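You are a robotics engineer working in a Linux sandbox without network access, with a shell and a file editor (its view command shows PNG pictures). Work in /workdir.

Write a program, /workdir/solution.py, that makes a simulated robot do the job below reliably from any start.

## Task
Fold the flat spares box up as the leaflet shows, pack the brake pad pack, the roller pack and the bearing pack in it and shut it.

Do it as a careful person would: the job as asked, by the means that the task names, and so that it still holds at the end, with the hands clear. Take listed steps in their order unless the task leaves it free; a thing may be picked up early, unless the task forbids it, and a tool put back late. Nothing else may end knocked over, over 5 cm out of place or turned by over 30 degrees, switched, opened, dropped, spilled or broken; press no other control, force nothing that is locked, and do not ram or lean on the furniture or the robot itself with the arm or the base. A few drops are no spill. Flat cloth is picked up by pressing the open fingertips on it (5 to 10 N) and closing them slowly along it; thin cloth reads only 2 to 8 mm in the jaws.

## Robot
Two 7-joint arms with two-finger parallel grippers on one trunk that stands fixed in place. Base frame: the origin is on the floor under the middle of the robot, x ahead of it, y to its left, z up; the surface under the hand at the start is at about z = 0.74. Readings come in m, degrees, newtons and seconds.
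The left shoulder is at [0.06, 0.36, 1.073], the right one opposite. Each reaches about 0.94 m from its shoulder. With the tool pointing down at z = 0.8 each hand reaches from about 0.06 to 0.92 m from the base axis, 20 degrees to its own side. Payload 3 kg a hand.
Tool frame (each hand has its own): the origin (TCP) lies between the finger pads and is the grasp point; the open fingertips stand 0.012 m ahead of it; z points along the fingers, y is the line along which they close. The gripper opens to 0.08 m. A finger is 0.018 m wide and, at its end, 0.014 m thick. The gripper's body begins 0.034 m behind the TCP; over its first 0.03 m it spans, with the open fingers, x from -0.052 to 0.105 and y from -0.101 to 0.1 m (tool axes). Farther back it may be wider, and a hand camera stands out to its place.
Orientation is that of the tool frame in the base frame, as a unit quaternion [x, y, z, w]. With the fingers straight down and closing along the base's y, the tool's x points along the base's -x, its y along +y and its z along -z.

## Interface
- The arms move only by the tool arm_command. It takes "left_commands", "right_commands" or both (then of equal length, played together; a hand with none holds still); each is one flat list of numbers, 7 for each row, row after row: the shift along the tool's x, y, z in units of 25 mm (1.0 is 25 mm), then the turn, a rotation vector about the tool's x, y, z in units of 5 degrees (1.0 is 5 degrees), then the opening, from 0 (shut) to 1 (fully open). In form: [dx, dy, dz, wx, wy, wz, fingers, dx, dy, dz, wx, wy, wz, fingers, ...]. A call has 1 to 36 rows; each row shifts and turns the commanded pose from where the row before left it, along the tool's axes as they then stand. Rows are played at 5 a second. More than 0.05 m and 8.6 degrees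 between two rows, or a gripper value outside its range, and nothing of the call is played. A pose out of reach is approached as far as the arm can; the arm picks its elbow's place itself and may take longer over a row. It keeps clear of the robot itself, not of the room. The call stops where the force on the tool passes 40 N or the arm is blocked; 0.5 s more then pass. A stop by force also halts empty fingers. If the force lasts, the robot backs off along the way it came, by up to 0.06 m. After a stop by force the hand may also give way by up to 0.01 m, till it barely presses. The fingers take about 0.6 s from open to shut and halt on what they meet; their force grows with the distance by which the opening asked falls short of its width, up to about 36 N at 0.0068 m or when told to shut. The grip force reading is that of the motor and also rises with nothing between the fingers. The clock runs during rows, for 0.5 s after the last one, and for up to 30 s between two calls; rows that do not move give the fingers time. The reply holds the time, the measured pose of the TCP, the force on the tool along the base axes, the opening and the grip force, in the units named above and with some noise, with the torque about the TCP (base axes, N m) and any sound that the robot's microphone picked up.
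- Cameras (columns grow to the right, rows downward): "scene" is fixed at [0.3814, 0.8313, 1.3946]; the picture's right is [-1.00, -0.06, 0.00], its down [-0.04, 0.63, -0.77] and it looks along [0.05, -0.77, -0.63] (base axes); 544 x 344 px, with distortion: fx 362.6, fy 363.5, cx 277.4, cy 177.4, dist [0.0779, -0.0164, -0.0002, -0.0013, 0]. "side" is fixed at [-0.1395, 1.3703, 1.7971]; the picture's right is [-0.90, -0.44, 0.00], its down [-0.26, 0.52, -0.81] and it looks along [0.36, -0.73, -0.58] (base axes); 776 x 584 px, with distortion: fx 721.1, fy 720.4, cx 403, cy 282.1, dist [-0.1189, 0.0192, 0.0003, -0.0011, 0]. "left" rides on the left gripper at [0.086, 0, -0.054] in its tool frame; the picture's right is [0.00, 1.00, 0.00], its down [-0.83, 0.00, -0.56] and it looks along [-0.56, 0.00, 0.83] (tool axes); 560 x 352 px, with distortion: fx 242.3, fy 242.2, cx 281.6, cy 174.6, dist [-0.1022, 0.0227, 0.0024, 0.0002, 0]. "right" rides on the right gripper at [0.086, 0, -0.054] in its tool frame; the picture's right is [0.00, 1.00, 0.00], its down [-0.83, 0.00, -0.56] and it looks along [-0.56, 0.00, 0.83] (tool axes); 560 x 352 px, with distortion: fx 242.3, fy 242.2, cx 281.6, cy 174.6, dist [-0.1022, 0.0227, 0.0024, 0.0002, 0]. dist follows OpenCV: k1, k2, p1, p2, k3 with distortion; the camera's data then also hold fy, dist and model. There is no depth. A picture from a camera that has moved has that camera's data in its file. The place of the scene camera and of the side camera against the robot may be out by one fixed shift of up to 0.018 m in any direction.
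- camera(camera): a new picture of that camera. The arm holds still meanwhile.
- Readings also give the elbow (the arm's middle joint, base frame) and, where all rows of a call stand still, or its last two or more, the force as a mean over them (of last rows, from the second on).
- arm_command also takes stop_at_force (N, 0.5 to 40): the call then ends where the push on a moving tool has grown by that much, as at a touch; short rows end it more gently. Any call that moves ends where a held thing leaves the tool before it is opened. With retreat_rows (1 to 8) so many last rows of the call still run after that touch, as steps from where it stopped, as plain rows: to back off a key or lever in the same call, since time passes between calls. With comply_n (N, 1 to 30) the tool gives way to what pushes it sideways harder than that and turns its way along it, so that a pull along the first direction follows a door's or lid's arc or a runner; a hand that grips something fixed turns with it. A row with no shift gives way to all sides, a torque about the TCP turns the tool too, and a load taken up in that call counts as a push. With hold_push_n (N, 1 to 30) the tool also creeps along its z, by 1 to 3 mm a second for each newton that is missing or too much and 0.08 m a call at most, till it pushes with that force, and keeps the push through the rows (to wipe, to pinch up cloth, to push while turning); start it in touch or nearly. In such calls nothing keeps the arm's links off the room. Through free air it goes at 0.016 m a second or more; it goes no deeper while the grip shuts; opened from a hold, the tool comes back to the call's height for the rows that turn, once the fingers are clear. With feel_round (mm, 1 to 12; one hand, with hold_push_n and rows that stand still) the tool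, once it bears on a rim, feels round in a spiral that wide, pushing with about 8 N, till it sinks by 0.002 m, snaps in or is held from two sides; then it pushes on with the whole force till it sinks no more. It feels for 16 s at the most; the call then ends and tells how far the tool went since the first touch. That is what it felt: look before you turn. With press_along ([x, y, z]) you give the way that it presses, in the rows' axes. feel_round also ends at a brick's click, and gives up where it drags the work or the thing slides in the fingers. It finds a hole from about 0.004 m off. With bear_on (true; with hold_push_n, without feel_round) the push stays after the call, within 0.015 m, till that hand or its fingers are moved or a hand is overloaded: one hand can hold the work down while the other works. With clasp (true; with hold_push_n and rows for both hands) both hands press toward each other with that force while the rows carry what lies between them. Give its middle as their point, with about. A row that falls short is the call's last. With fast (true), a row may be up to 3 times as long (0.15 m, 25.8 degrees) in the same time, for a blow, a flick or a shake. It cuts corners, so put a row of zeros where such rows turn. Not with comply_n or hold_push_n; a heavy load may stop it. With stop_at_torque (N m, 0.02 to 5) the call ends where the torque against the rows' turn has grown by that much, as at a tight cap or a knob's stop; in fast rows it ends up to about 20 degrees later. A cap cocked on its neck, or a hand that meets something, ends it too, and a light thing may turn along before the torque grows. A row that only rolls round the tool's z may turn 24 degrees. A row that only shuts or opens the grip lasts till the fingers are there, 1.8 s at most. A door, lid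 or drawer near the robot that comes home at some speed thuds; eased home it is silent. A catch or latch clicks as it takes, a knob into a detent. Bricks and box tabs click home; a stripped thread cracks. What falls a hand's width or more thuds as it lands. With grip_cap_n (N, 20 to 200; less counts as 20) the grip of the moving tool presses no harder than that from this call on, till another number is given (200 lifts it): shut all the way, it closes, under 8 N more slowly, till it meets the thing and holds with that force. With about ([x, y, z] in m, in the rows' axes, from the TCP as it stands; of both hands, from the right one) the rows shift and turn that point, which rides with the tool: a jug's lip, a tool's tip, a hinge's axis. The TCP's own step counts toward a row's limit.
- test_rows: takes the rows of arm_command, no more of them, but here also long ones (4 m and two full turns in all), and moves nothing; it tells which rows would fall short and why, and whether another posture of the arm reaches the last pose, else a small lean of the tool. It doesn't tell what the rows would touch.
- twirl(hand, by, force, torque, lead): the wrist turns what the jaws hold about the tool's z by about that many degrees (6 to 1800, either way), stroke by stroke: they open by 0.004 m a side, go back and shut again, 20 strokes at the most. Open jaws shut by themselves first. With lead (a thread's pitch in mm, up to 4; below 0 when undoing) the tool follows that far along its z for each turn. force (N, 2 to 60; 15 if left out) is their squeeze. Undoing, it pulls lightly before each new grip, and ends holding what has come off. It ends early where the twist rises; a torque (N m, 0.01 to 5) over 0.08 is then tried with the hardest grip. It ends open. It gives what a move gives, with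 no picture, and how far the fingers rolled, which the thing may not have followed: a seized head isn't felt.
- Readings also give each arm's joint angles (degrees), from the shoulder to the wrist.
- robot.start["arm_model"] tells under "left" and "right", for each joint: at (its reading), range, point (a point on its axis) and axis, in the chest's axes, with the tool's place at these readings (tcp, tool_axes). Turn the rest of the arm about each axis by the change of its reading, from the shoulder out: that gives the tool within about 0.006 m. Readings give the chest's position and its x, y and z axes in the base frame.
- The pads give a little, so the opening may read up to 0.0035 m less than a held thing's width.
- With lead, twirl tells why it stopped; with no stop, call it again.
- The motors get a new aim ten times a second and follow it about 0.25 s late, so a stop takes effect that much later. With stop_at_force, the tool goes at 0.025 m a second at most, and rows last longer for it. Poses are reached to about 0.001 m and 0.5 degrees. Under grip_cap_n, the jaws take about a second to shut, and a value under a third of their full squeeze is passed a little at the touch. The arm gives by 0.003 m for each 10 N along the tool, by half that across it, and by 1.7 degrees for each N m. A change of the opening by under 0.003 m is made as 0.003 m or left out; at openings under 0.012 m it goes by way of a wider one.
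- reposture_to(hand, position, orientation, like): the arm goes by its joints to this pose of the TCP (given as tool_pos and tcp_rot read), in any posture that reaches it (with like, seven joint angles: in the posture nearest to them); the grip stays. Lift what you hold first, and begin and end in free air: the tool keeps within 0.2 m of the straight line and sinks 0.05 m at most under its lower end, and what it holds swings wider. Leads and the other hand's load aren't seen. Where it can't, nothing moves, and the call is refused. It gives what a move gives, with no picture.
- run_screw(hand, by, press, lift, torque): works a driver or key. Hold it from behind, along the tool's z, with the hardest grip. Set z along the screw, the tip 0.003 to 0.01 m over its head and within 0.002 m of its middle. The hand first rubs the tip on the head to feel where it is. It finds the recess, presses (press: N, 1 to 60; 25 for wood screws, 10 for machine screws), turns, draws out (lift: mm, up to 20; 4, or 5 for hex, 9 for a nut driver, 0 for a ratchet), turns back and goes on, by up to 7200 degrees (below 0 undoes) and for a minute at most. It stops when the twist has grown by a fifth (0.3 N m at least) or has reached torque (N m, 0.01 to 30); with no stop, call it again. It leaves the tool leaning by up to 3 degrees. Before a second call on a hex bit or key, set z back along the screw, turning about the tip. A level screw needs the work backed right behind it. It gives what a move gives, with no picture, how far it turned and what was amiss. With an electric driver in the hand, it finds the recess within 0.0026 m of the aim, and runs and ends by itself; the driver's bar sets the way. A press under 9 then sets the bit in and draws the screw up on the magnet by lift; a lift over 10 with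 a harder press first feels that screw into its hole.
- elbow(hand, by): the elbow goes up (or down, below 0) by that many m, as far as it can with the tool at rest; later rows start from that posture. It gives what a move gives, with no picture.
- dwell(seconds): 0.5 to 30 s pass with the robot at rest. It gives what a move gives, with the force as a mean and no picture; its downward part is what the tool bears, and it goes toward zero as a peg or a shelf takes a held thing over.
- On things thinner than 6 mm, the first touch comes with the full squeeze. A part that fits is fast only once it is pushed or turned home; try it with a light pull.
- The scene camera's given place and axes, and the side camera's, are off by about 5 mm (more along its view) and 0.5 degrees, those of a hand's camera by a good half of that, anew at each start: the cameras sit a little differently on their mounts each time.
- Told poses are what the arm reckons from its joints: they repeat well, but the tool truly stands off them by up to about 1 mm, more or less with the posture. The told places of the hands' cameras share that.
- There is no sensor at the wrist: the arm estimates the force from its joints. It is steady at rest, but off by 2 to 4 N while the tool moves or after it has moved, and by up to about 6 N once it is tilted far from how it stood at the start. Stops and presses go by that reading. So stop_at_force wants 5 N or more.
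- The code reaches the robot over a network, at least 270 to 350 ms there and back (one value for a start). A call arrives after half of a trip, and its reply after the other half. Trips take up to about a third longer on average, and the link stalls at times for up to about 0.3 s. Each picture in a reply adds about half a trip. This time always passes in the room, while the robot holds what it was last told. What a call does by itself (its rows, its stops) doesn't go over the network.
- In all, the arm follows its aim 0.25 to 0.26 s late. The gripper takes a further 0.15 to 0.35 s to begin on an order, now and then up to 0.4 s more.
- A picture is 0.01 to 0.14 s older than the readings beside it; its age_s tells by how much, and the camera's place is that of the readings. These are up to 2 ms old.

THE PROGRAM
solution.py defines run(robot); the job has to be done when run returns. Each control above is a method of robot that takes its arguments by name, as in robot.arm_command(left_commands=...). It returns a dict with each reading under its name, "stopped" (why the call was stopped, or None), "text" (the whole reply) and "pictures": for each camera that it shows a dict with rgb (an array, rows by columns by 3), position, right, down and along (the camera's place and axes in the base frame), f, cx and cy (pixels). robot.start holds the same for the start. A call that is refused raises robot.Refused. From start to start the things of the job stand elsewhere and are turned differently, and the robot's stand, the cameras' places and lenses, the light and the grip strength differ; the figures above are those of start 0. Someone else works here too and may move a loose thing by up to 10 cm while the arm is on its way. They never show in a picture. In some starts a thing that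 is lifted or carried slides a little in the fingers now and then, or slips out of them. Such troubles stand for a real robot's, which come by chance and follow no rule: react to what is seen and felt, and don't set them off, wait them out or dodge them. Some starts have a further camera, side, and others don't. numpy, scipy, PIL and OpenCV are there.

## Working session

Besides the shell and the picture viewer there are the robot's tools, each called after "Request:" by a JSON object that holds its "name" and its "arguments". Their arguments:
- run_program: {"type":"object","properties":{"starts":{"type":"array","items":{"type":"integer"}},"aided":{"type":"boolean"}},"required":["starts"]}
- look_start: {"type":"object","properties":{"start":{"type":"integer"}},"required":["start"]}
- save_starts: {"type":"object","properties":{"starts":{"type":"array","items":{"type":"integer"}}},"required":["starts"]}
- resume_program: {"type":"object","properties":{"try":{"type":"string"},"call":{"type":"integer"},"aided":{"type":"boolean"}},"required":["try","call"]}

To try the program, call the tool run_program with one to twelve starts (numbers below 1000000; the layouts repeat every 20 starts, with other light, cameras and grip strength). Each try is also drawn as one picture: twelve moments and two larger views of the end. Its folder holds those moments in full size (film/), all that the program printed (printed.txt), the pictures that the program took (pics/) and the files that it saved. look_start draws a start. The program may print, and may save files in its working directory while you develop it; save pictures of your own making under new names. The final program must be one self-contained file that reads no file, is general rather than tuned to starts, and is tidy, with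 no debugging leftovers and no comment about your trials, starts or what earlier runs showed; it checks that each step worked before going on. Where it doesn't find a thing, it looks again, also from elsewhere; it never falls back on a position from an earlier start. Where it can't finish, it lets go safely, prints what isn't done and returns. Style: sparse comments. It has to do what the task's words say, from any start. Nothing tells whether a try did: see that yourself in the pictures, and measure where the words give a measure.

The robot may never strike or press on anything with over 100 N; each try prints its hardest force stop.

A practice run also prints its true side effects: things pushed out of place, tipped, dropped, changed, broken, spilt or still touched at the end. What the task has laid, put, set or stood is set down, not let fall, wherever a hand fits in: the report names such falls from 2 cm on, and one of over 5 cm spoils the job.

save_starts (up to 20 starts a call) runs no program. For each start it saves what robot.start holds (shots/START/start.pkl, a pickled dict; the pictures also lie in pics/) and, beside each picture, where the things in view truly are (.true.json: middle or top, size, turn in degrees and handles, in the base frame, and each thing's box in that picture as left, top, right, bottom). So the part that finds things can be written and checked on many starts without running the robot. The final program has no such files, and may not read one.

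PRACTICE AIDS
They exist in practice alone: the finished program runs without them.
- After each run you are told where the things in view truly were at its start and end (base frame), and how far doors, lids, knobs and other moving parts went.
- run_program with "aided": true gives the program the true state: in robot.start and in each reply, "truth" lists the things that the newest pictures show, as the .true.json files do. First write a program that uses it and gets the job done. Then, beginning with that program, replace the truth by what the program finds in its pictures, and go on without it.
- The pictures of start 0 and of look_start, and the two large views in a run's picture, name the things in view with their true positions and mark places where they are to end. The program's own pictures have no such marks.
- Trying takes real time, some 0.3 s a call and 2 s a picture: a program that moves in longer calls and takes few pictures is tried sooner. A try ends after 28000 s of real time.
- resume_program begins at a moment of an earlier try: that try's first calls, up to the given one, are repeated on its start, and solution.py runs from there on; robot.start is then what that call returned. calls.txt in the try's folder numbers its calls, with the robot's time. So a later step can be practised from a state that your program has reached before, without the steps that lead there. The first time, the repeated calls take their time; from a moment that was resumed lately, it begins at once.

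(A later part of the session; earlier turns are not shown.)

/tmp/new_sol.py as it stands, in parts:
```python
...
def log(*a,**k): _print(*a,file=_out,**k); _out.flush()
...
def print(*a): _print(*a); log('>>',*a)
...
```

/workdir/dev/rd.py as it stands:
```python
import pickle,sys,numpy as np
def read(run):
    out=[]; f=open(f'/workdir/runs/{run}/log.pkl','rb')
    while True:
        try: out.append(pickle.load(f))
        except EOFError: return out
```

```bash
cd /workdir; cat > /tmp/mv.py <<'E'
import sys,glob,os; sys.path.insert(0,'/workdir/dev')
from rd import read
import numpy as np
for d in sorted(glob.glob('/workdir/runs/0[6-8]*')):
    r=os.path.basename(d)
    if not os.path.exists(d+'/job_0.pkl') or not os.path.exists(d+'/log.pkl'): continue
    try: L=read(r)
    except Exception as e: continue
    pos={}; low={}; P=None; out=[]
    for k,(f,kw,o) in enumerate(L):
        if 'right_tool_pos' in o: P=[np.array(o[h+'_tool_pos']) for h in('left','right')]
        for n in pos:
            if min(np.linalg.norm(p-pos[n][1]) for p in P)<(0.03 if 'pack' in n else 0.25) and min(p[2] for p in P)<0.77: low[n]=1
        for t in o.get('truth',[]):
            n=t['name']
            if not(n.endswith('pack') or n=='flat spares box'): continue
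            c=np.array(t['centre'])
            if n in pos and np.linalg.norm(c-pos[n][1])>0.02 and not low.get(n): out.append((n,pos[n][0],k,pos[n][1][:2].tolist(),c[:2].tolist()))
            pos[n]=k,c; low[n]=0
    if out: print(r,len(L),out)
    else: print(r[:3]+r[9:],end=' ')
E
python3 /tmp/mv.py
```

```text
06912 070_start12 269 [('brake pad pack', 14, 15, [0.306, -0.018], [0.306, -0.018]), ('brake pad pack', 15, 16, [0.306, -0.018], [0.383, -0.265]), ('brake pad pack', 16, 17, [0.383, -0.265], [0.382, -0.265]), ('roller pack', 28, 29, [0.347, -0.14], [0.347, -0.14]), ('roller pack', 29, 30, [0.347, -0.14], [0.503, -0.244]), ('roller pack', 30, 31, [0.503, -0.244], [0.503, -0.244]), ('bearing pack', 42, 43, [0.459, -0.095], [0.458, -0.095]), ('bearing pack', 43, 44, [0.458, -0.095], [0.609, -0.192]), ('bearing pack', 44, 45, [0.609, -0.192], [0.609, -0.193])]
072_start0 451 [('brake pad pack', 22, 23, [0.5, -0.187], [0.5, -0.186]), ('brake pad pack', 23, 24, [0.5, -0.186], [0.519, -0.265]), ('brake pad pack', 24, 25, [0.519, -0.265], [0.519, -0.265]), ('roller pack', 37, 38, [0.397, -0.165], [0.396, -0.165]), ('roller pack', 38, 39, [0.396, -0.165], [0.615, -0.182]), ('roller pack', 39, 40, [0.615, -0.182], [0.615, -0.181]), ('bearing pack', 52, 53, [0.307, -0.126], [0.306, -0.127]), ('bearing pack', 53, 54, [0.306, -0.127], [0.607, -0.341]), ('bearing pack', 54, 55, [0.607, -0.341], [0.608, -0.341]), ('flat spares box', 277, 278, [0.405, 0.032], [0.389, 0.116]), ('flat spares box', 279, 280, [0.389, 0.116], [0.402, 0.053]), ('flat spares box', 280, 281, [0.402, 0.053], [0.497, 0.003]), ('flat spares box', 382, 383, [0.504, -0.001], [0.479, 0.025]), ('flat spares box', 383, 384, [0.479, 0.025], [0.481, 0.011]), ('brake pad pack', 396, 397, [0.519, -0.265], [0.519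, -0.264]), ('brake pad pack', 397, 398, [0.519, -0.264], [0.512, -0.01]), ('brake pad pack', 398, 399, [0.512, -0.01], [0.512, -0.01]), ('roller pack', 410, 411, [0.615, -0.181], [0.614, -0.18]), ('roller pack', 411, 412, [0.614, -0.18], [0.443, -0.011]), ('roller pack', 412, 413, [0.443, -0.011], [0.443, -0.01]), ('bearing pack', 424, 425, [0.607, -0.34], [0.606, -0.34]), ('bearing pack', 425, 426, [0.606, -0.34], [0.475, 0.057]), ('bearing pack', 426, 427, [0.475, 0.057], [0.475, 0.057])]
072_start11 262 [('roller pack', 21, 22, [0.651, -0.15], [0.651, -0.15]), ('roller pack', 22, 23, [0.651, -0.15], [0.683, -0.216]), ('roller pack', 23, 24, [0.683, -0.216], [0.683, -0.216]), ('bearing pack', 36, 37, [0.563, -0.179], [0.562, -0.179]), ('bearing pack', 37, 38, [0.562, -0.179], [0.564, -0.26]), ('bearing pack', 38, 39, [0.564, -0.26], [0.564, -0.26]), ('flat spares box', 251, 252, [0.528, 0.06], [0.528, 0.062]), ('flat spares box', 252, 253, [0.528, 0.062], [0.496, -0.106]), ('flat spares box', 255, 256, [0.496, -0.106], [0.521, -0.101]), ('flat spares box', 256, 257, [0.521, -0.101], [0.528, -0.102]), ('flat spares box', 257, 258, [0.528, -0.102], [0.521, -0.103]), ('flat spares box', 260, 261, [0.521, -0.103], [0.501, -0.108])]
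072_start12 474 [('brake pad pack', 21, 22, [0.306, -0.019], [0.306, -0.019]), ('brake pad pack', 22, 23, [0.306, -0.019], [0.464, -0.274]), ('brake pad pack', 23, 24, [0.464, -0.274], [0.464, -0.273]), ('roller pack', 36, 37, [0.347, -0.139], [0.346, -0.14]), ('roller pack', 37, 38, [0.346, -0.14], [0.567, -0.253]), ('roller pack', 38, 39, [0.567, -0.253], [0.567, -0.252]), ('bearing pack', 51, 52, [0.458, -0.094], [0.458, -0.094]), ('bearing pack', 52, 53, [0.458, -0.094], [0.642, -0.166]), ('bearing pack', 53, 54, [0.642, -0.166], [0.642, -0.165]), ('flat spares box', 272, 273, [0.415, 0.045], [0.4, 0.13]), ('flat spares box', 274, 275, [0.4, 0.13], [0.412, 0.065]), ('flat spares box', 275, 276, [0.412, 0.065], [0.499, 0.003]), ('flat spares box', 402, 403, [0.504, 0.0], [0.479, 0.025]), ('flat spares box', 403, 404, [0.479, 0.025], [0.481, 0.01]), ('brake pad pack', 416, 417, [0.46, -0.273], [0.461, -0.274]), ('brake pad pack', 417, 418, [0.461, -0.274], [0.509, -0.012]), ('brake pad pack', 418, 419, [0.509, -0.012], [0.509, -0.011]), ('roller pack', 430, 431, [0.565, -0.251], [0.566, -0.251]), ('roller pack', 431, 432, [0.566, -0.251], [0.441, -0.012]), ('roller pack', 432, 433, [0.441, -0.012], [0.441, -0.012]), ('bearing pack', 444, 445, [0.641, -0.164], [0.641, -0.165]), ('bearing pack', 445, 446, [0.641, -0.165], [0.472, 0.057]), ('bearing pack', 446, 447, [0.472, 0.057], [0.472, 0.057])]
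074_start0 446 [('brake pad pack', 22, 23, [0.5, -0.186], [0.5, -0.187]), ('brake pad pack', 23, 24, [0.5, -0.187], [0.52, -0.265]), ('brake pad pack', 24, 25, [0.52, -0.265], [0.52, -0.264]), ('roller pack', 37, 38, [0.397, -0.165], [0.396, -0.165]), ('roller pack', 38, 39, [0.396, -0.165], [0.615, -0.181]), ('roller pack', 39, 40, [0.615, -0.181], [0.615, -0.181]), ('bearing pack', 52, 53, [0.307, -0.126], [0.307, -0.126]), ('bearing pack', 53, 54, [0.307, -0.126], [0.608, -0.34]), ('bearing pack', 54, 55, [0.608, -0.34], [0.608, -0.34]), ('flat spares box', 263, 264, [0.405, 0.033], [0.386, 0.119]), ('flat spares box', 265, 266, [0.386, 0.119], [0.401, 0.055]), ('flat spares box', 266, 267, [0.401, 0.055], [0.496, 0.004]), ('flat spares box', 367, 368, [0.503, -0.001], [0.479, 0.024]), ('flat spares box', 368, 369, [0.479, 0.024], [0.482, 0.01]), ('brake pad pack', 381, 382, [0.519, -0.265], [0.519, -0.265]), ('brake pad pack', 382, 383, [0.519, -0.265], [0.511, -0.009]), ('brake pad pack', 383, 384, [0.511, -0.009], [0.512, -0.01]), ('roller pack', 395, 396, [0.614, -0.181], [0.614, -0.181]), ('roller pack', 396, 397, [0.614, -0.181], [0.443, -0.01]), ('roller pack', 397, 398, [0.443, -0.01], [0.444, -0.011]), ('bearing pack', 409, 410, [0.606, -0.339], [0.607, -0.339]), ('bearing pack', 410, 411, [0.607, -0.339], [0.475, 0.058]), ('bearing pack', 411, 412, [0.475, 0.058], [0.475, 0.058])]
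074_start11 515 [('roller pack', 21, 22, [0.652, -0.149], [0.652, -0.151]), ('roller pack', 22, 23, [0.652, -0.151], [0.684, -0.217]), ('roller pack', 23, 24, [0.684, -0.217], [0.684, -0.217]), ('bearing pack', 36, 37, [0.564, -0.179], [0.564, -0.18]), ('bearing pack', 37, 38, [0.564, -0.18], [0.564, -0.261]), ('bearing pack', 38, 39, [0.564, -0.261], [0.565, -0.262]), ('flat spares box', 332, 333, [0.525, 0.081], [0.498, 0.162]), ('flat spares box', 334, 335, [0.498, 0.162], [0.519, 0.101]), ('flat spares box', 335, 336, [0.519, 0.101], [0.606, 0.003]), ('flat spares box', 436, 437, [0.614, 0.0], [0.527, 0.024]), ('flat spares box', 437, 438, [0.527, 0.024], [0.529, 0.011]), ('brake pad pack', 450, 451, [0.438, -0.236], [0.438, -0.236]), ('brake pad pack', 451, 452, [0.438, -0.236], [0.56, -0.011]), ('brake pad pack', 452, 453, [0.56, -0.011], [0.561, -0.01]), ('roller pack', 464, 465, [0.684, -0.217], [0.684, -0.217]), ('roller pack', 465, 466, [0.684, -0.217], [0.487, -0.011]), ('roller pack', 466, 467, [0.487, -0.011], [0.487, -0.012]), ('bearing pack', 478, 479, [0.566, -0.262], [0.565, -0.262]), ('bearing pack', 479, 480, [0.565, -0.262], [0.522, 0.057]), ('bearing pack', 480, 481, [0.522, 0.057], [0.522, 0.057])]
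074_start12 478 [('brake pad pack', 21, 22, [0.306, -0.018], [0.306, -0.019]), ('brake pad pack', 22, 23, [0.306, -0.019], [0.465, -0.273]), ('brake pad pack', 23, 24, [0.465, -0.273], [0.465, -0.273]), ('roller pack', 36, 37, [0.347, -0.14], [0.347, -0.141]), ('roller pack', 37, 38, [0.347, -0.141], [0.566, -0.253]), ('roller pack', 38, 39, [0.566, -0.253], [0.567, -0.252]), ('bearing pack', 51, 52, [0.458, -0.094], [0.457, -0.094]), ('bearing pack', 52, 53, [0.457, -0.094], [0.642, -0.166]), ('bearing pack', 53, 54, [0.642, -0.166], [0.643, -0.166]), ('flat spares box', 295, 296, [0.418, 0.051], [0.402, 0.136]), ('flat spares box', 297, 298, [0.402, 0.136], [0.415, 0.071]), ('flat spares box', 298, 299, [0.415, 0.071], [0.497, 0.003]), ('flat spares box', 396, 397, [0.503, -0.001], [0.479, 0.023]), ('flat spares box', 397, 398, [0.479, 0.023], [0.481, 0.01]), ('brake pad pack', 410, 411, [0.464, -0.273], [0.464, -0.273]), ('brake pad pack', 411, 412, [0.464, -0.273], [0.51, -0.011]), ('brake pad pack', 412, 413, [0.51, -0.011], [0.51, -0.011]), ('roller pack', 424, 425, [0.566, -0.251], [0.566, -0.252]), ('roller pack', 425, 426, [0.566, -0.252], [0.44, -0.012]), ('roller pack', 426, 427, [0.44, -0.012], [0.441, -0.013]), ('bearing pack', 438, 439, [0.641, -0.165], [0.641, -0.165]), ('bearing pack', 439, 440, [0.641, -0.165], [0.473, 0.056]), ('bearing pack', 440, 441, [0.473, 0.056], [0.474, 0.055])]
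074_start13 288 [('brake pad pack', 21, 22, [0.291, -0.12], [0.29, -0.12]), ('brake pad pack', 22, 23, [0.29, -0.12], [0.461, -0.268]), ('brake pad pack', 23, 24, [0.461, -0.268], [0.461, -0.268]), ('roller pack', 37, 38, [0.446, -0.044], [0.446, -0.044]), ('roller pack', 38, 39, [0.446, -0.044], [0.64, -0.168]), ('roller pack', 39, 40, [0.64, -0.168], [0.64, -0.168]), ('bearing pack', 52, 53, [0.474, -0.148], [0.474, -0.148]), ('bearing pack', 53, 54, [0.474, -0.148], [0.563, -0.262]), ('bearing pack', 54, 55, [0.563, -0.262], [0.563, -0.261])]
074_start18 457 [('brake pad pack', 21, 22, [0.347, -0.121], [0.347, -0.12]), ('brake pad pack', 22, 23, [0.347, -0.12], [0.535, -0.243]), ('brake pad pack', 23, 24, [0.535, -0.243], [0.535, -0.243]), ('roller pack', 36, 37, [0.425, -0.21], [0.426, -0.21]), ('roller pack', 37, 38, [0.426, -0.21], [0.425, -0.265]), ('roller pack', 38, 39, [0.425, -0.265], [0.425, -0.264]), ('flat spares box', 257, 258, [0.463, 0.058], [0.448, 0.142]), ('flat spares box', 259, 260, [0.448, 0.142], [0.46, 0.079]), ('flat spares box', 260, 261, [0.46, 0.079], [0.535, 0.003]), ('flat spares box', 360, 361, [0.542, -0.001], [0.479, 0.023]), ('flat spares box', 361, 362, [0.479, 0.023], [0.481, 0.01]), ('brake pad pack', 374, 375, [0.536, -0.244], [0.536, -0.245]), ('brake pad pack', 375, 376, [0.536, -0.245], [0.51, -0.011]), ('brake pad pack', 376, 377, [0.51, -0.011], [0.511, -0.011]), ('roller pack', 388, 389, [0.422, -0.264], [0.422, -0.265]), ('roller pack', 389, 390, [0.422, -0.265], [0.441, -0.013]), ('roller pack', 390, 391, [0.441, -0.013], [0.441, -0.013]), ('bearing pack', 402, 403, [0.291, -0.207], [0.29, -0.207]), ('bearing pack', 403, 404, [0.29, -0.207], [0.459, -0.264]), ('bearing pack', 404, 405, [0.459, -0.264], [0.459, -0.265]), ('bearing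 pack', 420, 421, [0.459, -0.264], [0.459, -0.265]), ('bearing pack', 421, 422, [0.459, -0.265], [0.474, 0.056]), ('bearing pack', 422, 423, [0.474, 0.056], [0.474, 0.056])]
074_start2 433 [('brake pad pack', 21, 22, [0.437, -0.238], [0.437, -0.238]), ('brake pad pack', 22, 23, [0.437, -0.238], [0.446, -0.265]), ('brake pad pack', 23, 24, [0.446, -0.265], [0.447, -0.266]), ('roller pack', 37, 38, [0.619, -0.097], [0.619, -0.097]), ('roller pack', 38, 39, [0.619, -0.097], [0.637, -0.212]), ('roller pack', 39, 40, [0.637, -0.212], [0.637, -0.212]), ('flat spares box', 223, 224, [0.454, 0.06], [0.436, 0.144]), ('flat spares box', 225, 226, [0.436, 0.144], [0.45, 0.08]), ('flat spares box', 226, 227, [0.45, 0.08], [0.535, 0.005]), ('flat spares box', 326, 327, [0.542, 0.002], [0.478, 0.024]), ('flat spares box', 327, 328, [0.478, 0.024], [0.481, 0.01]), ('brake pad pack', 340, 341, [0.447, -0.266], [0.446, -0.266]), ('brake pad pack', 341, 342, [0.446, -0.266], [0.511, -0.012]), ('brake pad pack', 342, 343, [0.511, -0.012], [0.511, -0.011]), ('roller pack', 354, 355, [0.636, -0.213], [0.636, -0.213]), ('roller pack', 355, 356, [0.636, -0.213], [0.441, -0.012]), ('roller pack', 356, 357, [0.441, -0.012], [0.44, -0.011]), ('bearing pack', 368, 369, [0.553, -0.288], [0.553, -0.288]), ('bearing pack', 369, 370, [0.553, -0.288], [0.473, 0.055]), ('bearing pack', 370, 371, [0.473, 0.055], [0.473, 0.056])]
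081_start0 444 [('brake pad pack', 22, 23, [0.5, -0.186], [0.499, -0.187]), ('brake pad pack', 23, 24, [0.499, -0.187], [0.519, -0.265]), ('brake pad pack', 24, 25, [0.519, -0.265], [0.519, -0.265]), ('roller pack', 37, 38, [0.397, -0.165], [0.397, -0.165]), ('roller pack', 38, 39, [0.397, -0.165], [0.615, -0.181]), ('roller pack', 39, 40, [0.615, -0.181], [0.616, -0.181]), ('bearing pack', 52, 53, [0.307, -0.127], [0.307, -0.127]), ('bearing pack', 53, 54, [0.307, -0.127], [0.608, -0.341]), ('bearing pack', 54, 55, [0.608, -0.341], [0.609, -0.34]), ('flat spares box', 243, 244, [0.404, 0.032], [0.388, 0.115]), ('flat spares box', 245, 246, [0.388, 0.115], [0.401, 0.051]), ('flat spares box', 246, 247, [0.401, 0.051], [0.497, 0.002]), ('flat spares box', 347, 348, [0.503, -0.002], [0.478, 0.023]), ('flat spares box', 348, 349, [0.478, 0.023], [0.481, 0.009]), ('brake pad pack', 361, 362, [0.519, -0.266], [0.519, -0.266]), ('brake pad pack', 362, 363, [0.519, -0.266], [0.511, -0.012]), ('brake pad pack', 363, 364, [0.511, -0.012], [0.511, -0.012]), ('roller pack', 375, 376, [0.615, -0.18], [0.615, -0.181]), ('roller pack', 376, 377, [0.615, -0.181], [0.442, -0.012]), ('roller pack', 377, 378, [0.442, -0.012], [0.441, -0.012]), ('bearing pack', 389, 390, [0.609, -0.341], [0.609, -0.341]), ('bearing pack', 390, 391, [0.609, -0.341], [0.474, 0.054]), ('bearing pack', 391, 392, [0.474, 0.054], [0.474, 0.055])]
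081_start11 445 [('roller pack', 21, 22, [0.651, -0.15], [0.651, -0.15]), ('roller pack', 22, 23, [0.651, -0.15], [0.683, -0.216]), ('roller pack', 23, 24, [0.683, -0.216], [0.683, -0.216]), ('bearing pack', 36, 37, [0.562, -0.179], [0.562, -0.179]), ('bearing pack', 37, 38, [0.562, -0.179], [0.564, -0.26]), ('bearing pack', 38, 39, [0.564, -0.26], [0.564, -0.259]), ('flat spares box', 244, 245, [0.531, 0.056], [0.503, 0.14]), ('flat spares box', 246, 247, [0.504, 0.14], [0.524, 0.078]), ('flat spares box', 247, 248, [0.524, 0.078], [0.605, 0.004]), ('flat spares box', 368, 369, [0.614, 0.002], [0.528, 0.024]), ('flat spares box', 369, 370, [0.528, 0.024], [0.53, 0.01]), ('brake pad pack', 382, 383, [0.436, -0.236], [0.436, -0.236]), ('brake pad pack', 383, 384, [0.436, -0.236], [0.56, -0.011]), ('brake pad pack', 384, 385, [0.56, -0.011], [0.561, -0.012]), ('roller pack', 396, 397, [0.682, -0.216], [0.683, -0.216]), ('roller pack', 397, 398, [0.683, -0.216], [0.49, -0.011]), ('roller pack', 398, 399, [0.49, -0.011], [0.489, -0.011]), ('bearing pack', 410, 411, [0.563, -0.259], [0.563, -0.259]), ('bearing pack', 411, 412, [0.563, -0.259], [0.523, 0.057]), ('bearing pack', 412, 413, [0.523, 0.057], [0.524, 0.057])]
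081_start12 463 [('brake pad pack', 21, 22, [0.306, -0.018], [0.306, -0.018]), ('brake pad pack', 22, 23, [0.306, -0.018], [0.463, -0.274]), ('brake pad pack', 23, 24, [0.463, -0.274], [0.464, -0.274]), ('roller pack', 36, 37, [0.347, -0.14], [0.347, -0.14]), ('roller pack', 37, 38, [0.347, -0.14], [0.566, -0.253]), ('roller pack', 38, 39, [0.566, -0.253], [0.567, -0.252]), ('bearing pack', 51, 52, [0.458, -0.094], [0.458, -0.095]), ('bearing pack', 52, 53, [0.458, -0.095], [0.642, -0.166]), ('bearing pack', 53, 54, [0.642, -0.166], [0.642, -0.166]), ('flat spares box', 278, 279, [0.416, 0.036], [0.401, 0.12]), ('flat spares box', 280, 281, [0.401, 0.12], [0.413, 0.056]), ('flat spares box', 281, 282, [0.413, 0.056], [0.498, 0.003]), ('flat spares box', 381, 382, [0.503, -0.001], [0.479, 0.024]), ('flat spares box', 382, 383, [0.479, 0.024], [0.481, 0.011]), ('brake pad pack', 395, 396, [0.463, -0.274], [0.462, -0.275]), ('brake pad pack', 396, 397, [0.462, -0.275], [0.511, -0.013]), ('brake pad pack', 397, 398, [0.511, -0.013], [0.511, -0.013]), ('roller pack', 409, 410, [0.566, -0.252], [0.566, -0.252]), ('roller pack', 410, 411, [0.566, -0.252], [0.439, -0.011]), ('roller pack', 411, 412, [0.439, -0.011], [0.44, -0.011]), ('bearing pack', 423, 424, [0.641, -0.165], [0.641, -0.165]), ('bearing pack', 424, 425, [0.641, -0.165], [0.474, 0.057]), ('bearing pack', 425, 426, [0.474, 0.057], [0.474, 0.058])]
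< truncated lines 14-17 >
...0.0], [0.48, 0.025]), ('flat spares box', 354, 355, [0.48, 0.025], [0.482, 0.01]), ('brake pad pack', 367, 368, [0.7, -0.181], [0.7, -0.182]), ('brake pad pack', 368, 369, [0.7, -0.182], [0.512, -0.011]), ('brake pad pack', 369, 370, [0.512, -0.011], [0.513, -0.01]), ('roller pack', 381, 382, [0.631, -0.27], [0.631, -0.271]), ('roller pack', 382, 383, [0.631, -0.271], [0.443, -0.012]), ('roller pack', 383, 384, [0.443, -0.012], [0.443, -0.012]), ('bearing pack', 395, 396, [0.514, -0.261], [0.514, -0.261]), ('bearing pack', 396, 397, [0.514, -0.261], [0.475, 0.059]), ('bearing pack', 397, 398, [0.475, 0.059], [0.475, 0.059])]
081_start19 382 [('brake pad pack', 22, 23, [0.327, -0.133], [0.327, -0.133]), ('brake pad pack', 23, 24, [0.327, -0.133], [0.465, -0.293]), ('brake pad pack', 24, 25, [0.465, -0.293], [0.465, -0.293]), ('roller pack', 37, 38, [0.536, -0.196], [0.536, -0.197]), ('roller pack', 38, 39, [0.536, -0.197], [0.565, -0.236]), ('roller pack', 39, 40, [0.565, -0.236], [0.565, -0.235]), ('bearing pack', 52, 53, [0.609, 0.046], [0.609, 0.046]), ('bearing pack', 53, 54, [0.609, 0.046], [0.69, -0.159]), ('bearing pack', 54, 55, [0.69, -0.159], [0.69, -0.16])]
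08219 083_start19 32 [('flat spares box', 21, 22, [0.44, 0.101], [0.386, -0.09]), ('flat spares box', 25, 26, [0.399, -0.088], [0.411, -0.085])]
08419 08519 08619 087_start21 441 [('brake pad pack', 21, 22, [0.381, -0.174], [0.381, -0.174]), ('brake pad pack', 22, 23, [0.381, -0.174], [0.459, -0.273]), ('brake pad pack', 23, 24, [0.459, -0.273], [0.459, -0.273]), ('roller pack', 37, 38, [0.529, -0.141], [0.528, -0.14]), ('roller pack', 38, 39, [0.528, -0.14], [0.629, -0.173]), ('roller pack', 39, 40, [0.629, -0.173], [0.629, -0.173]), ('bearing pack', 53, 54, [0.407, -0.078], [0.408, -0.079]), ('bearing pack', 54, 55, [0.408, -0.079], [0.585, -0.287]), ('bearing pack', 55, 56, [0.585, -0.287], [0.585, -0.286]), ('flat spares box', 259, 260, [0.409, 0.036], [0.395, 0.12]), ('flat spares box', 261, 262, [0.395, 0.12], [0.406, 0.057]), ('flat spares box', 262, 263, [0.406, 0.057], [0.497, 0.004]), ('flat spares box', 362, 363, [0.503, 0.0], [0.478, 0.024]), ('flat spares box', 363, 364, [0.478, 0.024], [0.479, 0.011]), ('brake pad pack', 376, 377, [0.459, -0.273], [0.458, -0.273]), ('brake pad pack', 377, 378, [0.458, -0.273], [0.51, -0.012]), ('brake pad pack', 378, 379, [0.51, -0.012], [0.511, -0.012]), ('roller pack', 390, 391, [0.629, -0.173], [0.63, -0.173]), ('roller pack', 391, 392, [0.63, -0.173], [0.44, -0.012]), ('roller pack', 392, 393, [0.44, -0.012], [0.44, -0.011]), ('bearing pack', 404, 405, [0.585, -0.287], [0.585, -0.287]), ('bearing pack', 405, 406, [0.585, -0.287], [0.474, 0.055]), ('bearing pack', 406, 407, [0.474, 0.055], [0.474, 0.055])]
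087_start22 430 [('brake pad pack', 21, 22, [0.436, -0.238], [0.437, -0.238]), ('brake pad pack', 22, 23, [0.437, -0.238], [0.448, -0.265]), ('brake pad pack', 23, 24, [0.448, -0.265], [0.447, -0.265]), ('roller pack', 37, 38, [0.618, -0.097], [0.618, -0.097]), ('roller pack', 38, 39, [0.618, -0.097], [0.64, -0.209]), ('roller pack', 39, 40, [0.64, -0.209], [0.641, -0.208]), ('flat spares box', 252, 253, [0.448, 0.059], [0.427, 0.142]), ('flat spares box', 254, 255, [0.427, 0.142], [0.443, 0.079]), ('flat spares box', 255, 256, [0.443, 0.079], [0.536, 0.004]), ('flat spares box', 353, 354, [0.541, 0.003], [0.479, 0.026]), ('flat spares box', 354, 355, [0.479, 0.026], [0.481, 0.013]), ('brake pad pack', 367, 368, [0.445, -0.264], [0.445, -0.264]), ('brake pad pack', 368, 369, [0.445, -0.264], [0.51, -0.007]), ('brake pad pack', 369, 370, [0.51, -0.007], [0.51, -0.007]), ('roller pack', 381, 382, [0.638, -0.208], [0.638, -0.209]), ('roller pack', 382, 383, [0.638, -0.209], [0.441, -0.008]), ('roller pack', 383, 384, [0.441, -0.008], [0.44, -0.007]), ('bearing pack', 395, 396, [0.552, -0.286], [0.552, -0.287]), ('bearing pack', 396, 397, [0.552, -0.287], [0.474, 0.061]), ('bearing pack', 397, 398, [0.474, 0.061], [0.474, 0.062])]
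087_start23 408 [('brake pad pack', 22, 23, [0.332, -0.181], [0.331, -0.18]), ('brake pad pack', 23, 24, [0.331, -0.18], [0.47, -0.369]), ('brake pad pack', 24, 25, [0.47, -0.369], [0.47, -0.369]), ('bearing pack', 37, 38, [0.591, -0.128], [0.591, -0.128]), ('bearing pack', 38, 39, [0.591, -0.128], [0.643, -0.204]), ('bearing pack', 39, 40, [0.643, -0.204], [0.643, -0.204]), ('roller pack', 183, 184, [0.462, -0.253], [0.545, -0.283]), ('flat spares box', 226, 227, [0.445, 0.048], [0.424, 0.131]), ('flat spares box', 228, 229, [0.424, 0.131], [0.441, 0.068]), ('flat spares box', 229, 230, [0.441, 0.068], [0.537, 0.003]), ('flat spares box', 327, 328, [0.542, -0.001], [0.478, 0.024]), ('flat spares box', 328, 329, [0.478, 0.024], [0.48, 0.01]), ('brake pad pack', 341, 342, [0.468, -0.369], [0.468, -0.369]), ('brake pad pack', 342, 343, [0.468, -0.369], [0.51, -0.012]), ('brake pad pack', 343, 344, [0.51, -0.012], [0.509, -0.011]), ('roller pack', 359, 360, [0.545, -0.284], [0.544, -0.284]), ('roller pack', 360, 361, [0.544, -0.284], [0.44, -0.012]), ('roller pack', 361, 362, [0.44, -0.012], [0.44, -0.013]), ('bearing pack', 373, 374, [0.642, -0.204], [0.642, -0.203]), ('bearing pack', 374, 375, [0.642, -0.203], [0.472, 0.057]), ('bearing pack', 375, 376, [0.472, 0.057], [0.473, 0.057])]
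087_start24 459 [('brake pad pack', 22, 23, [0.353, -0.165], [0.352, -0.165]), ('brake pad pack', 23, 24, [0.352, -0.165], [0.491, -0.289]), ('brake pad pack', 24, 25, [0.491, -0.289], [0.491, -0.289]), ('bearing pack', 37, 38, [0.471, -0.19], [0.471, -0.19]), ('bearing pack', 38, 39, [0.471, -0.19], [0.591, -0.233]), ('bearing pack', 39, 40, [0.591, -0.233], [0.591, -0.233]), ('flat spares box', 242, 243, [0.46, 0.061], [0.443, 0.147]), ('flat spares box', 244, 245, [0.442, 0.147], [0.456, 0.083]), ('flat spares box', 245, 246, [0.456, 0.083], [0.535, 0.006]), ('flat spares box', 365, 366, [0.541, 0.003], [0.478, 0.025]), ('flat spares box', 366, 367, [0.478, 0.025], [0.48, 0.012]), ('brake pad pack', 379, 380, [0.49, -0.289], [0.489, -0.289]), ('brake pad pack', 380, 381, [0.489, -0.289], [0.51, -0.009]), ('brake pad pack', 381, 382, [0.51, -0.009], [0.51, -0.008]), ('roller pack', 393, 394, [0.375, -0.282], [0.375, -0.282]), ('roller pack', 394, 395, [0.375, -0.282], [0.44, -0.01]), ('roller pack', 395, 396, [0.44, -0.01], [0.441, -0.01]), ('bearing pack', 407, 408, [0.591, -0.233], [0.591, -0.234]), ('bearing pack', 408, 409, [0.591, -0.234], [0.472, 0.057]), ('bearing pack', 409, 410, [0.472, 0.057], [0.472, 0.058])]
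087_start25 452 [('brake pad pack', 22, 23, [0.662, -0.103], [0.662, -0.103]), ('brake pad pack', 23, 24, [0.662, -0.103], [0.663, -0.153]), ('brake pad pack', 24, 25, [0.663, -0.153], [0.663, -0.154]), ('roller pack', 37, 38, [0.383, -0.188], [0.383, -0.188]), ('roller pack', 38, 39, [0.383, -0.188], [0.459, -0.272]), ('roller pack', 39, 40, [0.459, -0.272], [0.459, -0.272]), ('bearing pack', 53, 54, [0.542, -0.196], [0.542, -0.196]), ('bearing pack', 54, 55, [0.542, -0.196], [0.563, -0.248]), ('bearing pack', 55, 56, [0.563, -0.248], [0.563, -0.248]), ('flat spares box', 271, 272, [0.427, 0.041], [0.416, 0.128]), ('flat spares box', 273, 274, [0.416, 0.128], [0.424, 0.062]), ('flat spares box', 274, 275, [0.424, 0.062], [0.499, 0.005]), ('flat spares box', 373, 374, [0.506, 0.001], [0.478, 0.024]), ('flat spares box', 374, 375, [0.478, 0.024], [0.48, 0.012]), ('brake pad pack', 387, 388, [0.662, -0.154], [0.661, -0.154]), ('brake pad pack', 388, 389, [0.661, -0.154], [0.51, -0.008]), ('brake pad pack', 389, 390, [0.51, -0.008], [0.51, -0.007]), ('roller pack', 401, 402, [0.458, -0.272], [0.458, -0.273]), ('roller pack', 402, 403, [0.458, -0.273], [0.441, -0.01]), ('roller pack', 403, 404, [0.441, -0.01], [0.442, -0.009]), ('bearing pack', 415, 416, [0.563, -0.248], [0.563, -0.248]), ('bearing pack', 416, 417, [0.563, -0.248], [0.474, 0.058]), ('bearing pack', 417, 418, [0.474, 0.058], [0.474, 0.058])]
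087_start26 421 [('brake pad pack', 21, 22, [0.499, -0.216], [0.499, -0.216]), ('brake pad pack', 22, 23, [0.499, -0.216], [0.503, -0.253]), ('brake pad pack', 23, 24, [0.503, -0.253], [0.503, -0.253]), ('roller pack', 36, 37, [0.344, -0.142], [0.344, -0.142]), ('roller pack', 37, 38, [0.344, -0.142], [0.473, -0.371]), ('roller pack', 38, 39, [0.473, -0.371], [0.473, -0.371]), ('flat spares box', 228, 229, [0.457, 0.058], [0.44, 0.143]), ('flat spares box', 230, 231, [0.44, 0.144], [0.454, 0.08]), ('flat spares box', 231, 232, [0.454, 0.08], [0.534, 0.004]), ('flat spares box', 329, 330, [0.542, 0.0], [0.479, 0.024]), ('flat spares box', 330, 331, [0.479, 0.024], [0.481, 0.01]), ('brake pad pack', 343, 344, [0.504, -0.253], [0.504, -0.253]), ('brake pad pack', 344, 345, [0.504, -0.253], [0.511, -0.011]), ('brake pad pack', 345, 346, [0.511, -0.011], [0.512, -0.01]), ('roller pack', 357, 358, [0.473, -0.37], [0.473, -0.371]), ('roller pack', 358, 359, [0.473, -0.371], [0.443, -0.012]), ('roller pack', 359, 360, [0.443, -0.012], [0.444, -0.012]), ('bearing pack', 371, 372, [0.259, -0.204], [0.257, -0.204]), ('bearing pack', 372, 373, [0.257, -0.204], [0.46, -0.265]), ('bearing pack', 373, 374, [0.46, -0.265], [0.46, -0.266]), ('bearing pack', 385, 386, [0.462, -0.264], [0.462, -0.264]), ('bearing pack', 386, 387, [0.462, -0.264], [0.475, 0.057]), ('bearing pack', 387, 388, [0.475, 0.057], [0.475, 0.058])]
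087_start27 432 [('roller pack', 21, 22, [0.372, -0.147], [0.371, -0.147]), ('roller pack', 22, 23, [0.371, -0.147], [0.496, -0.34]), ('roller pack', 23, 24, [0.496, -0.34], [0.497, -0.339]), ('bearing pack', 36, 37, [0.586, -0.13], [0.586, -0.129]), ('bearing pack', 37, 38, [0.586, -0.129], [0.643, -0.205]), ('bearing pack', 38, 39, [0.643, -0.205], [0.643, -0.206]), ('flat spares box', 241, 242, [0.455, 0.058], [0.436, 0.142]), ('flat spares box', 243, 244, [0.436, 0.142], [0.45, 0.078]), ('flat spares box', 244, 245, [0.45, 0.078], [0.535, 0.003]), ('flat spares box', 340, 341, [0.54, 0.001], [0.478, 0.024]), ('flat spares box', 341, 342, [0.478, 0.024], [0.48, 0.011]), ('brake pad pack', 354, 355, [0.453, -0.245], [0.453, -0.245]), ('brake pad pack', 355, 356, [0.453, -0.245], [0.511, -0.012]), ('brake pad pack', 356, 357, [0.511, -0.012], [0.511, -0.012]), ('roller pack', 368, 369, [0.498, -0.34], [0.498, -0.34]), ('roller pack', 369, 370, [0.498, -0.34], [0.441, -0.011]), ('roller pack', 370, 371, [0.441, -0.011], [0.44, -0.011]), ('bearing pack', 382, 383, [0.643, -0.205], [0.643, -0.205]), ('bearing pack', 383, 384, [0.643, -0.205], [0.474, 0.056]), ('bearing pack', 384, 385, [0.474, 0.056], [0.474, 0.056])]
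087_start28 439 [('brake pad pack', 21, 22, [0.382, -0.043], [0.382, -0.042]), ('brake pad pack', 22, 23, [0.382, -0.042], [0.632, -0.172]), ('brake pad pack', 23, 24, [0.632, -0.172], [0.632, -0.172]), ('roller pack', 36, 37, [0.516, -0.185], [0.515, -0.185]), ('roller pack', 37, 38, [0.515, -0.185], [0.711, -0.241]), ('roller pack', 38, 39, [0.711, -0.241], [0.712, -0.241]), ('bearing pack', 51, 52, [0.544, 0.027], [0.543, 0.027]), ('bearing pack', 52, 53, [0.543, 0.027], [0.544, -0.247]), ('bearing pack', 53, 54, [0.544, -0.247], [0.544, -0.248]), ('flat spares box', 259, 260, [0.411, 0.032], [0.397, 0.116]), ('flat spares box', 261, 262, [0.397, 0.116], [0.408, 0.052]), ('flat spares box', 262, 263, [0.408, 0.052], [0.498, 0.004]), ('flat spares box', 360, 361, [0.503, 0.002], [0.478, 0.025]), ('flat spares box', 361, 362, [0.478, 0.025], [0.48, 0.011]), ('brake pad pack', 374, 375, [0.631, -0.171], [0.631, -0.172]), ('brake pad pack', 375, 376, [0.631, -0.172], [0.511, -0.012]), ('brake pad pack', 376, 377, [0.511, -0.012], [0.51, -0.011]), ('roller pack', 388, 389, [0.712, -0.241], [0.712, -0.241]), ('roller pack', 389, 390, [0.712, -0.241], [0.44, -0.013]), ('roller pack', 390, 391, [0.44, -0.013], [0.44, -0.012]), ('bearing pack', 402, 403, [0.543, -0.248], [0.543, -0.248]), ('bearing pack', 403, 404, [0.543, -0.248], [0.473, 0.056]), ('bearing pack', 404, 405, [0.473, 0.056], [0.473, 0.056])]
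087_start29 442 [('brake pad pack', 22, 23, [0.489, -0.123], [0.489, -0.122]), ('brake pad pack', 23, 24, [0.489, -0.122], [0.533, -0.254]), ('brake pad pack', 24, 25, [0.533, -0.254], [0.533, -0.254]), ('bearing pack', 53, 54, [0.681, -0.02], [0.681, -0.02]), ('bearing pack', 54, 55, [0.681, -0.02], [0.715, -0.289]), ('bearing pack', 55, 56, [0.715, -0.289], [0.715, -0.289]), ('flat spares box', 260, 261, [0.48, 0.057], [0.459, 0.143]), ('flat spares box', 262, 263, [0.459, 0.143], [0.475, 0.079]), ('flat spares box', 263, 264, [0.475, 0.079], [0.557, 0.004]), ('flat spares box', 359, 360, [0.564, 0.0], [0.48, 0.024]), ('flat spares box', 360, 361, [0.48, 0.024], [0.483, 0.012]), ('brake pad pack', 373, 374, [0.531, -0.254], [0.531, -0.254]), ('brake pad pack', 374, 375, [0.531, -0.254], [0.513, -0.01]), ('brake pad pack', 375, 376, [0.513, -0.01], [0.514, -0.01]), ('roller pack', 387, 388, [0.671, -0.196], [0.672, -0.196]), ('roller pack', 388, 389, [0.672, -0.196], [0.444, -0.01]), ('roller pack', 389, 390, [0.444, -0.01], [0.444, -0.01]), ('bearing pack', 396, 397, [0.715, -0.29], [0.724, -0.335]), ('bearing pack', 407, 408, [0.727, -0.353], [0.728, -0.353]), ('bearing pack', 408, 409, [0.728, -0.353], [0.478, 0.057]), ('bearing pack', 409, 410, [0.478, 0.057], [0.477, 0.058])]
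087_start30 406 [('bearing pack', 37, 38, [0.443, -0.158], [0.442, -0.159]), ('bearing pack', 38, 39, [0.442, -0.159], [0.547, -0.322]), ('bearing pack', 39, 40, [0.547, -0.322], [0.548, -0.321]), ('flat spares box', 226, 227, [0.448, 0.055], [0.427, 0.136]), ('flat spares box', 228, 229, [0.427, 0.136], [0.443, 0.075]), ('flat spares box', 229, 230, [0.443, 0.075], [0.535, 0.002]), ('flat spares box', 328, 329, [0.541, -0.002], [0.478, 0.023]), ('flat spares box', 329, 330, [0.478, 0.023], [0.48, 0.01]), ('brake pad pack', 342, 343, [0.447, -0.259], [0.447, -0.259]), ('brake pad pack', 343, 344, [0.447, -0.259], [0.509, -0.01]), ('brake pad pack', 344, 345, [0.509, -0.01], [0.509, -0.01]), ('roller pack', 356, 357, [0.554, -0.219], [0.554, -0.22]), ('roller pack', 357, 358, [0.554, -0.22], [0.44, -0.012]), ('roller pack', 358, 359, [0.44, -0.012], [0.441, -0.011]), ('bearing pack', 370, 371, [0.547, -0.321], [0.548, -0.321]), ('bearing pack', 371, 372, [0.548, -0.321], [0.471, 0.057]), ('bearing pack', 372, 373, [0.471, 0.057], [0.471, 0.058])]
```

```bash
cd /workdir; cat > /tmp/mv.py <<'E'
import sys; sys.path.insert(0,'/workdir/dev')
from rd import read
L=read('087_start23')
for k in range(179,187):
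    f,kw,o=L[k]; t=[t['centre'] for t in o.get('truth',[]) if t['name']=='roller pack']
    print(k,f,o.get('t'),o.get('right_tool_pos'),t)
E
python3 /tmp/mv.py; grep "^==" runs/087_start23/trace.txt | sed -n 9,12p
```

```text
179 arm_command 386.9 [0.4945, -0.1472, 0.7538] [[0.462, -0.253, 0.75]]
180 arm_command 394.6 [0.4857, -0.1127, 0.8292] [[0.462, -0.253, 0.75]]
181 arm_command 400.3 [0.4977, -0.1621, 0.7592] [[0.462, -0.253, 0.75]]
182 arm_command 401.8 [0.498, -0.1621, 0.8469] [[0.462, -0.253, 0.75]]
183 camera None None [[0.462, -0.253, 0.75]]
184 arm_command 404.3 [0.4977, -0.1611, 0.7603] [[0.545, -0.283, 0.75]]
185 arm_command 412.3 [0.4665, -0.0411, 0.8543] [[0.545, -0.283, 0.75]]
186 dwell 417.2 [0.4665, -0.0412, 0.8543] [[0.545, -0.283, 0.75]]
== fold in the front ears c138 t292 47 36
== fold up the front wall c156 t345 50 29
== lock the inner wall c190 t422 49 29
== fold up the back wall c220 t489 46 31
```

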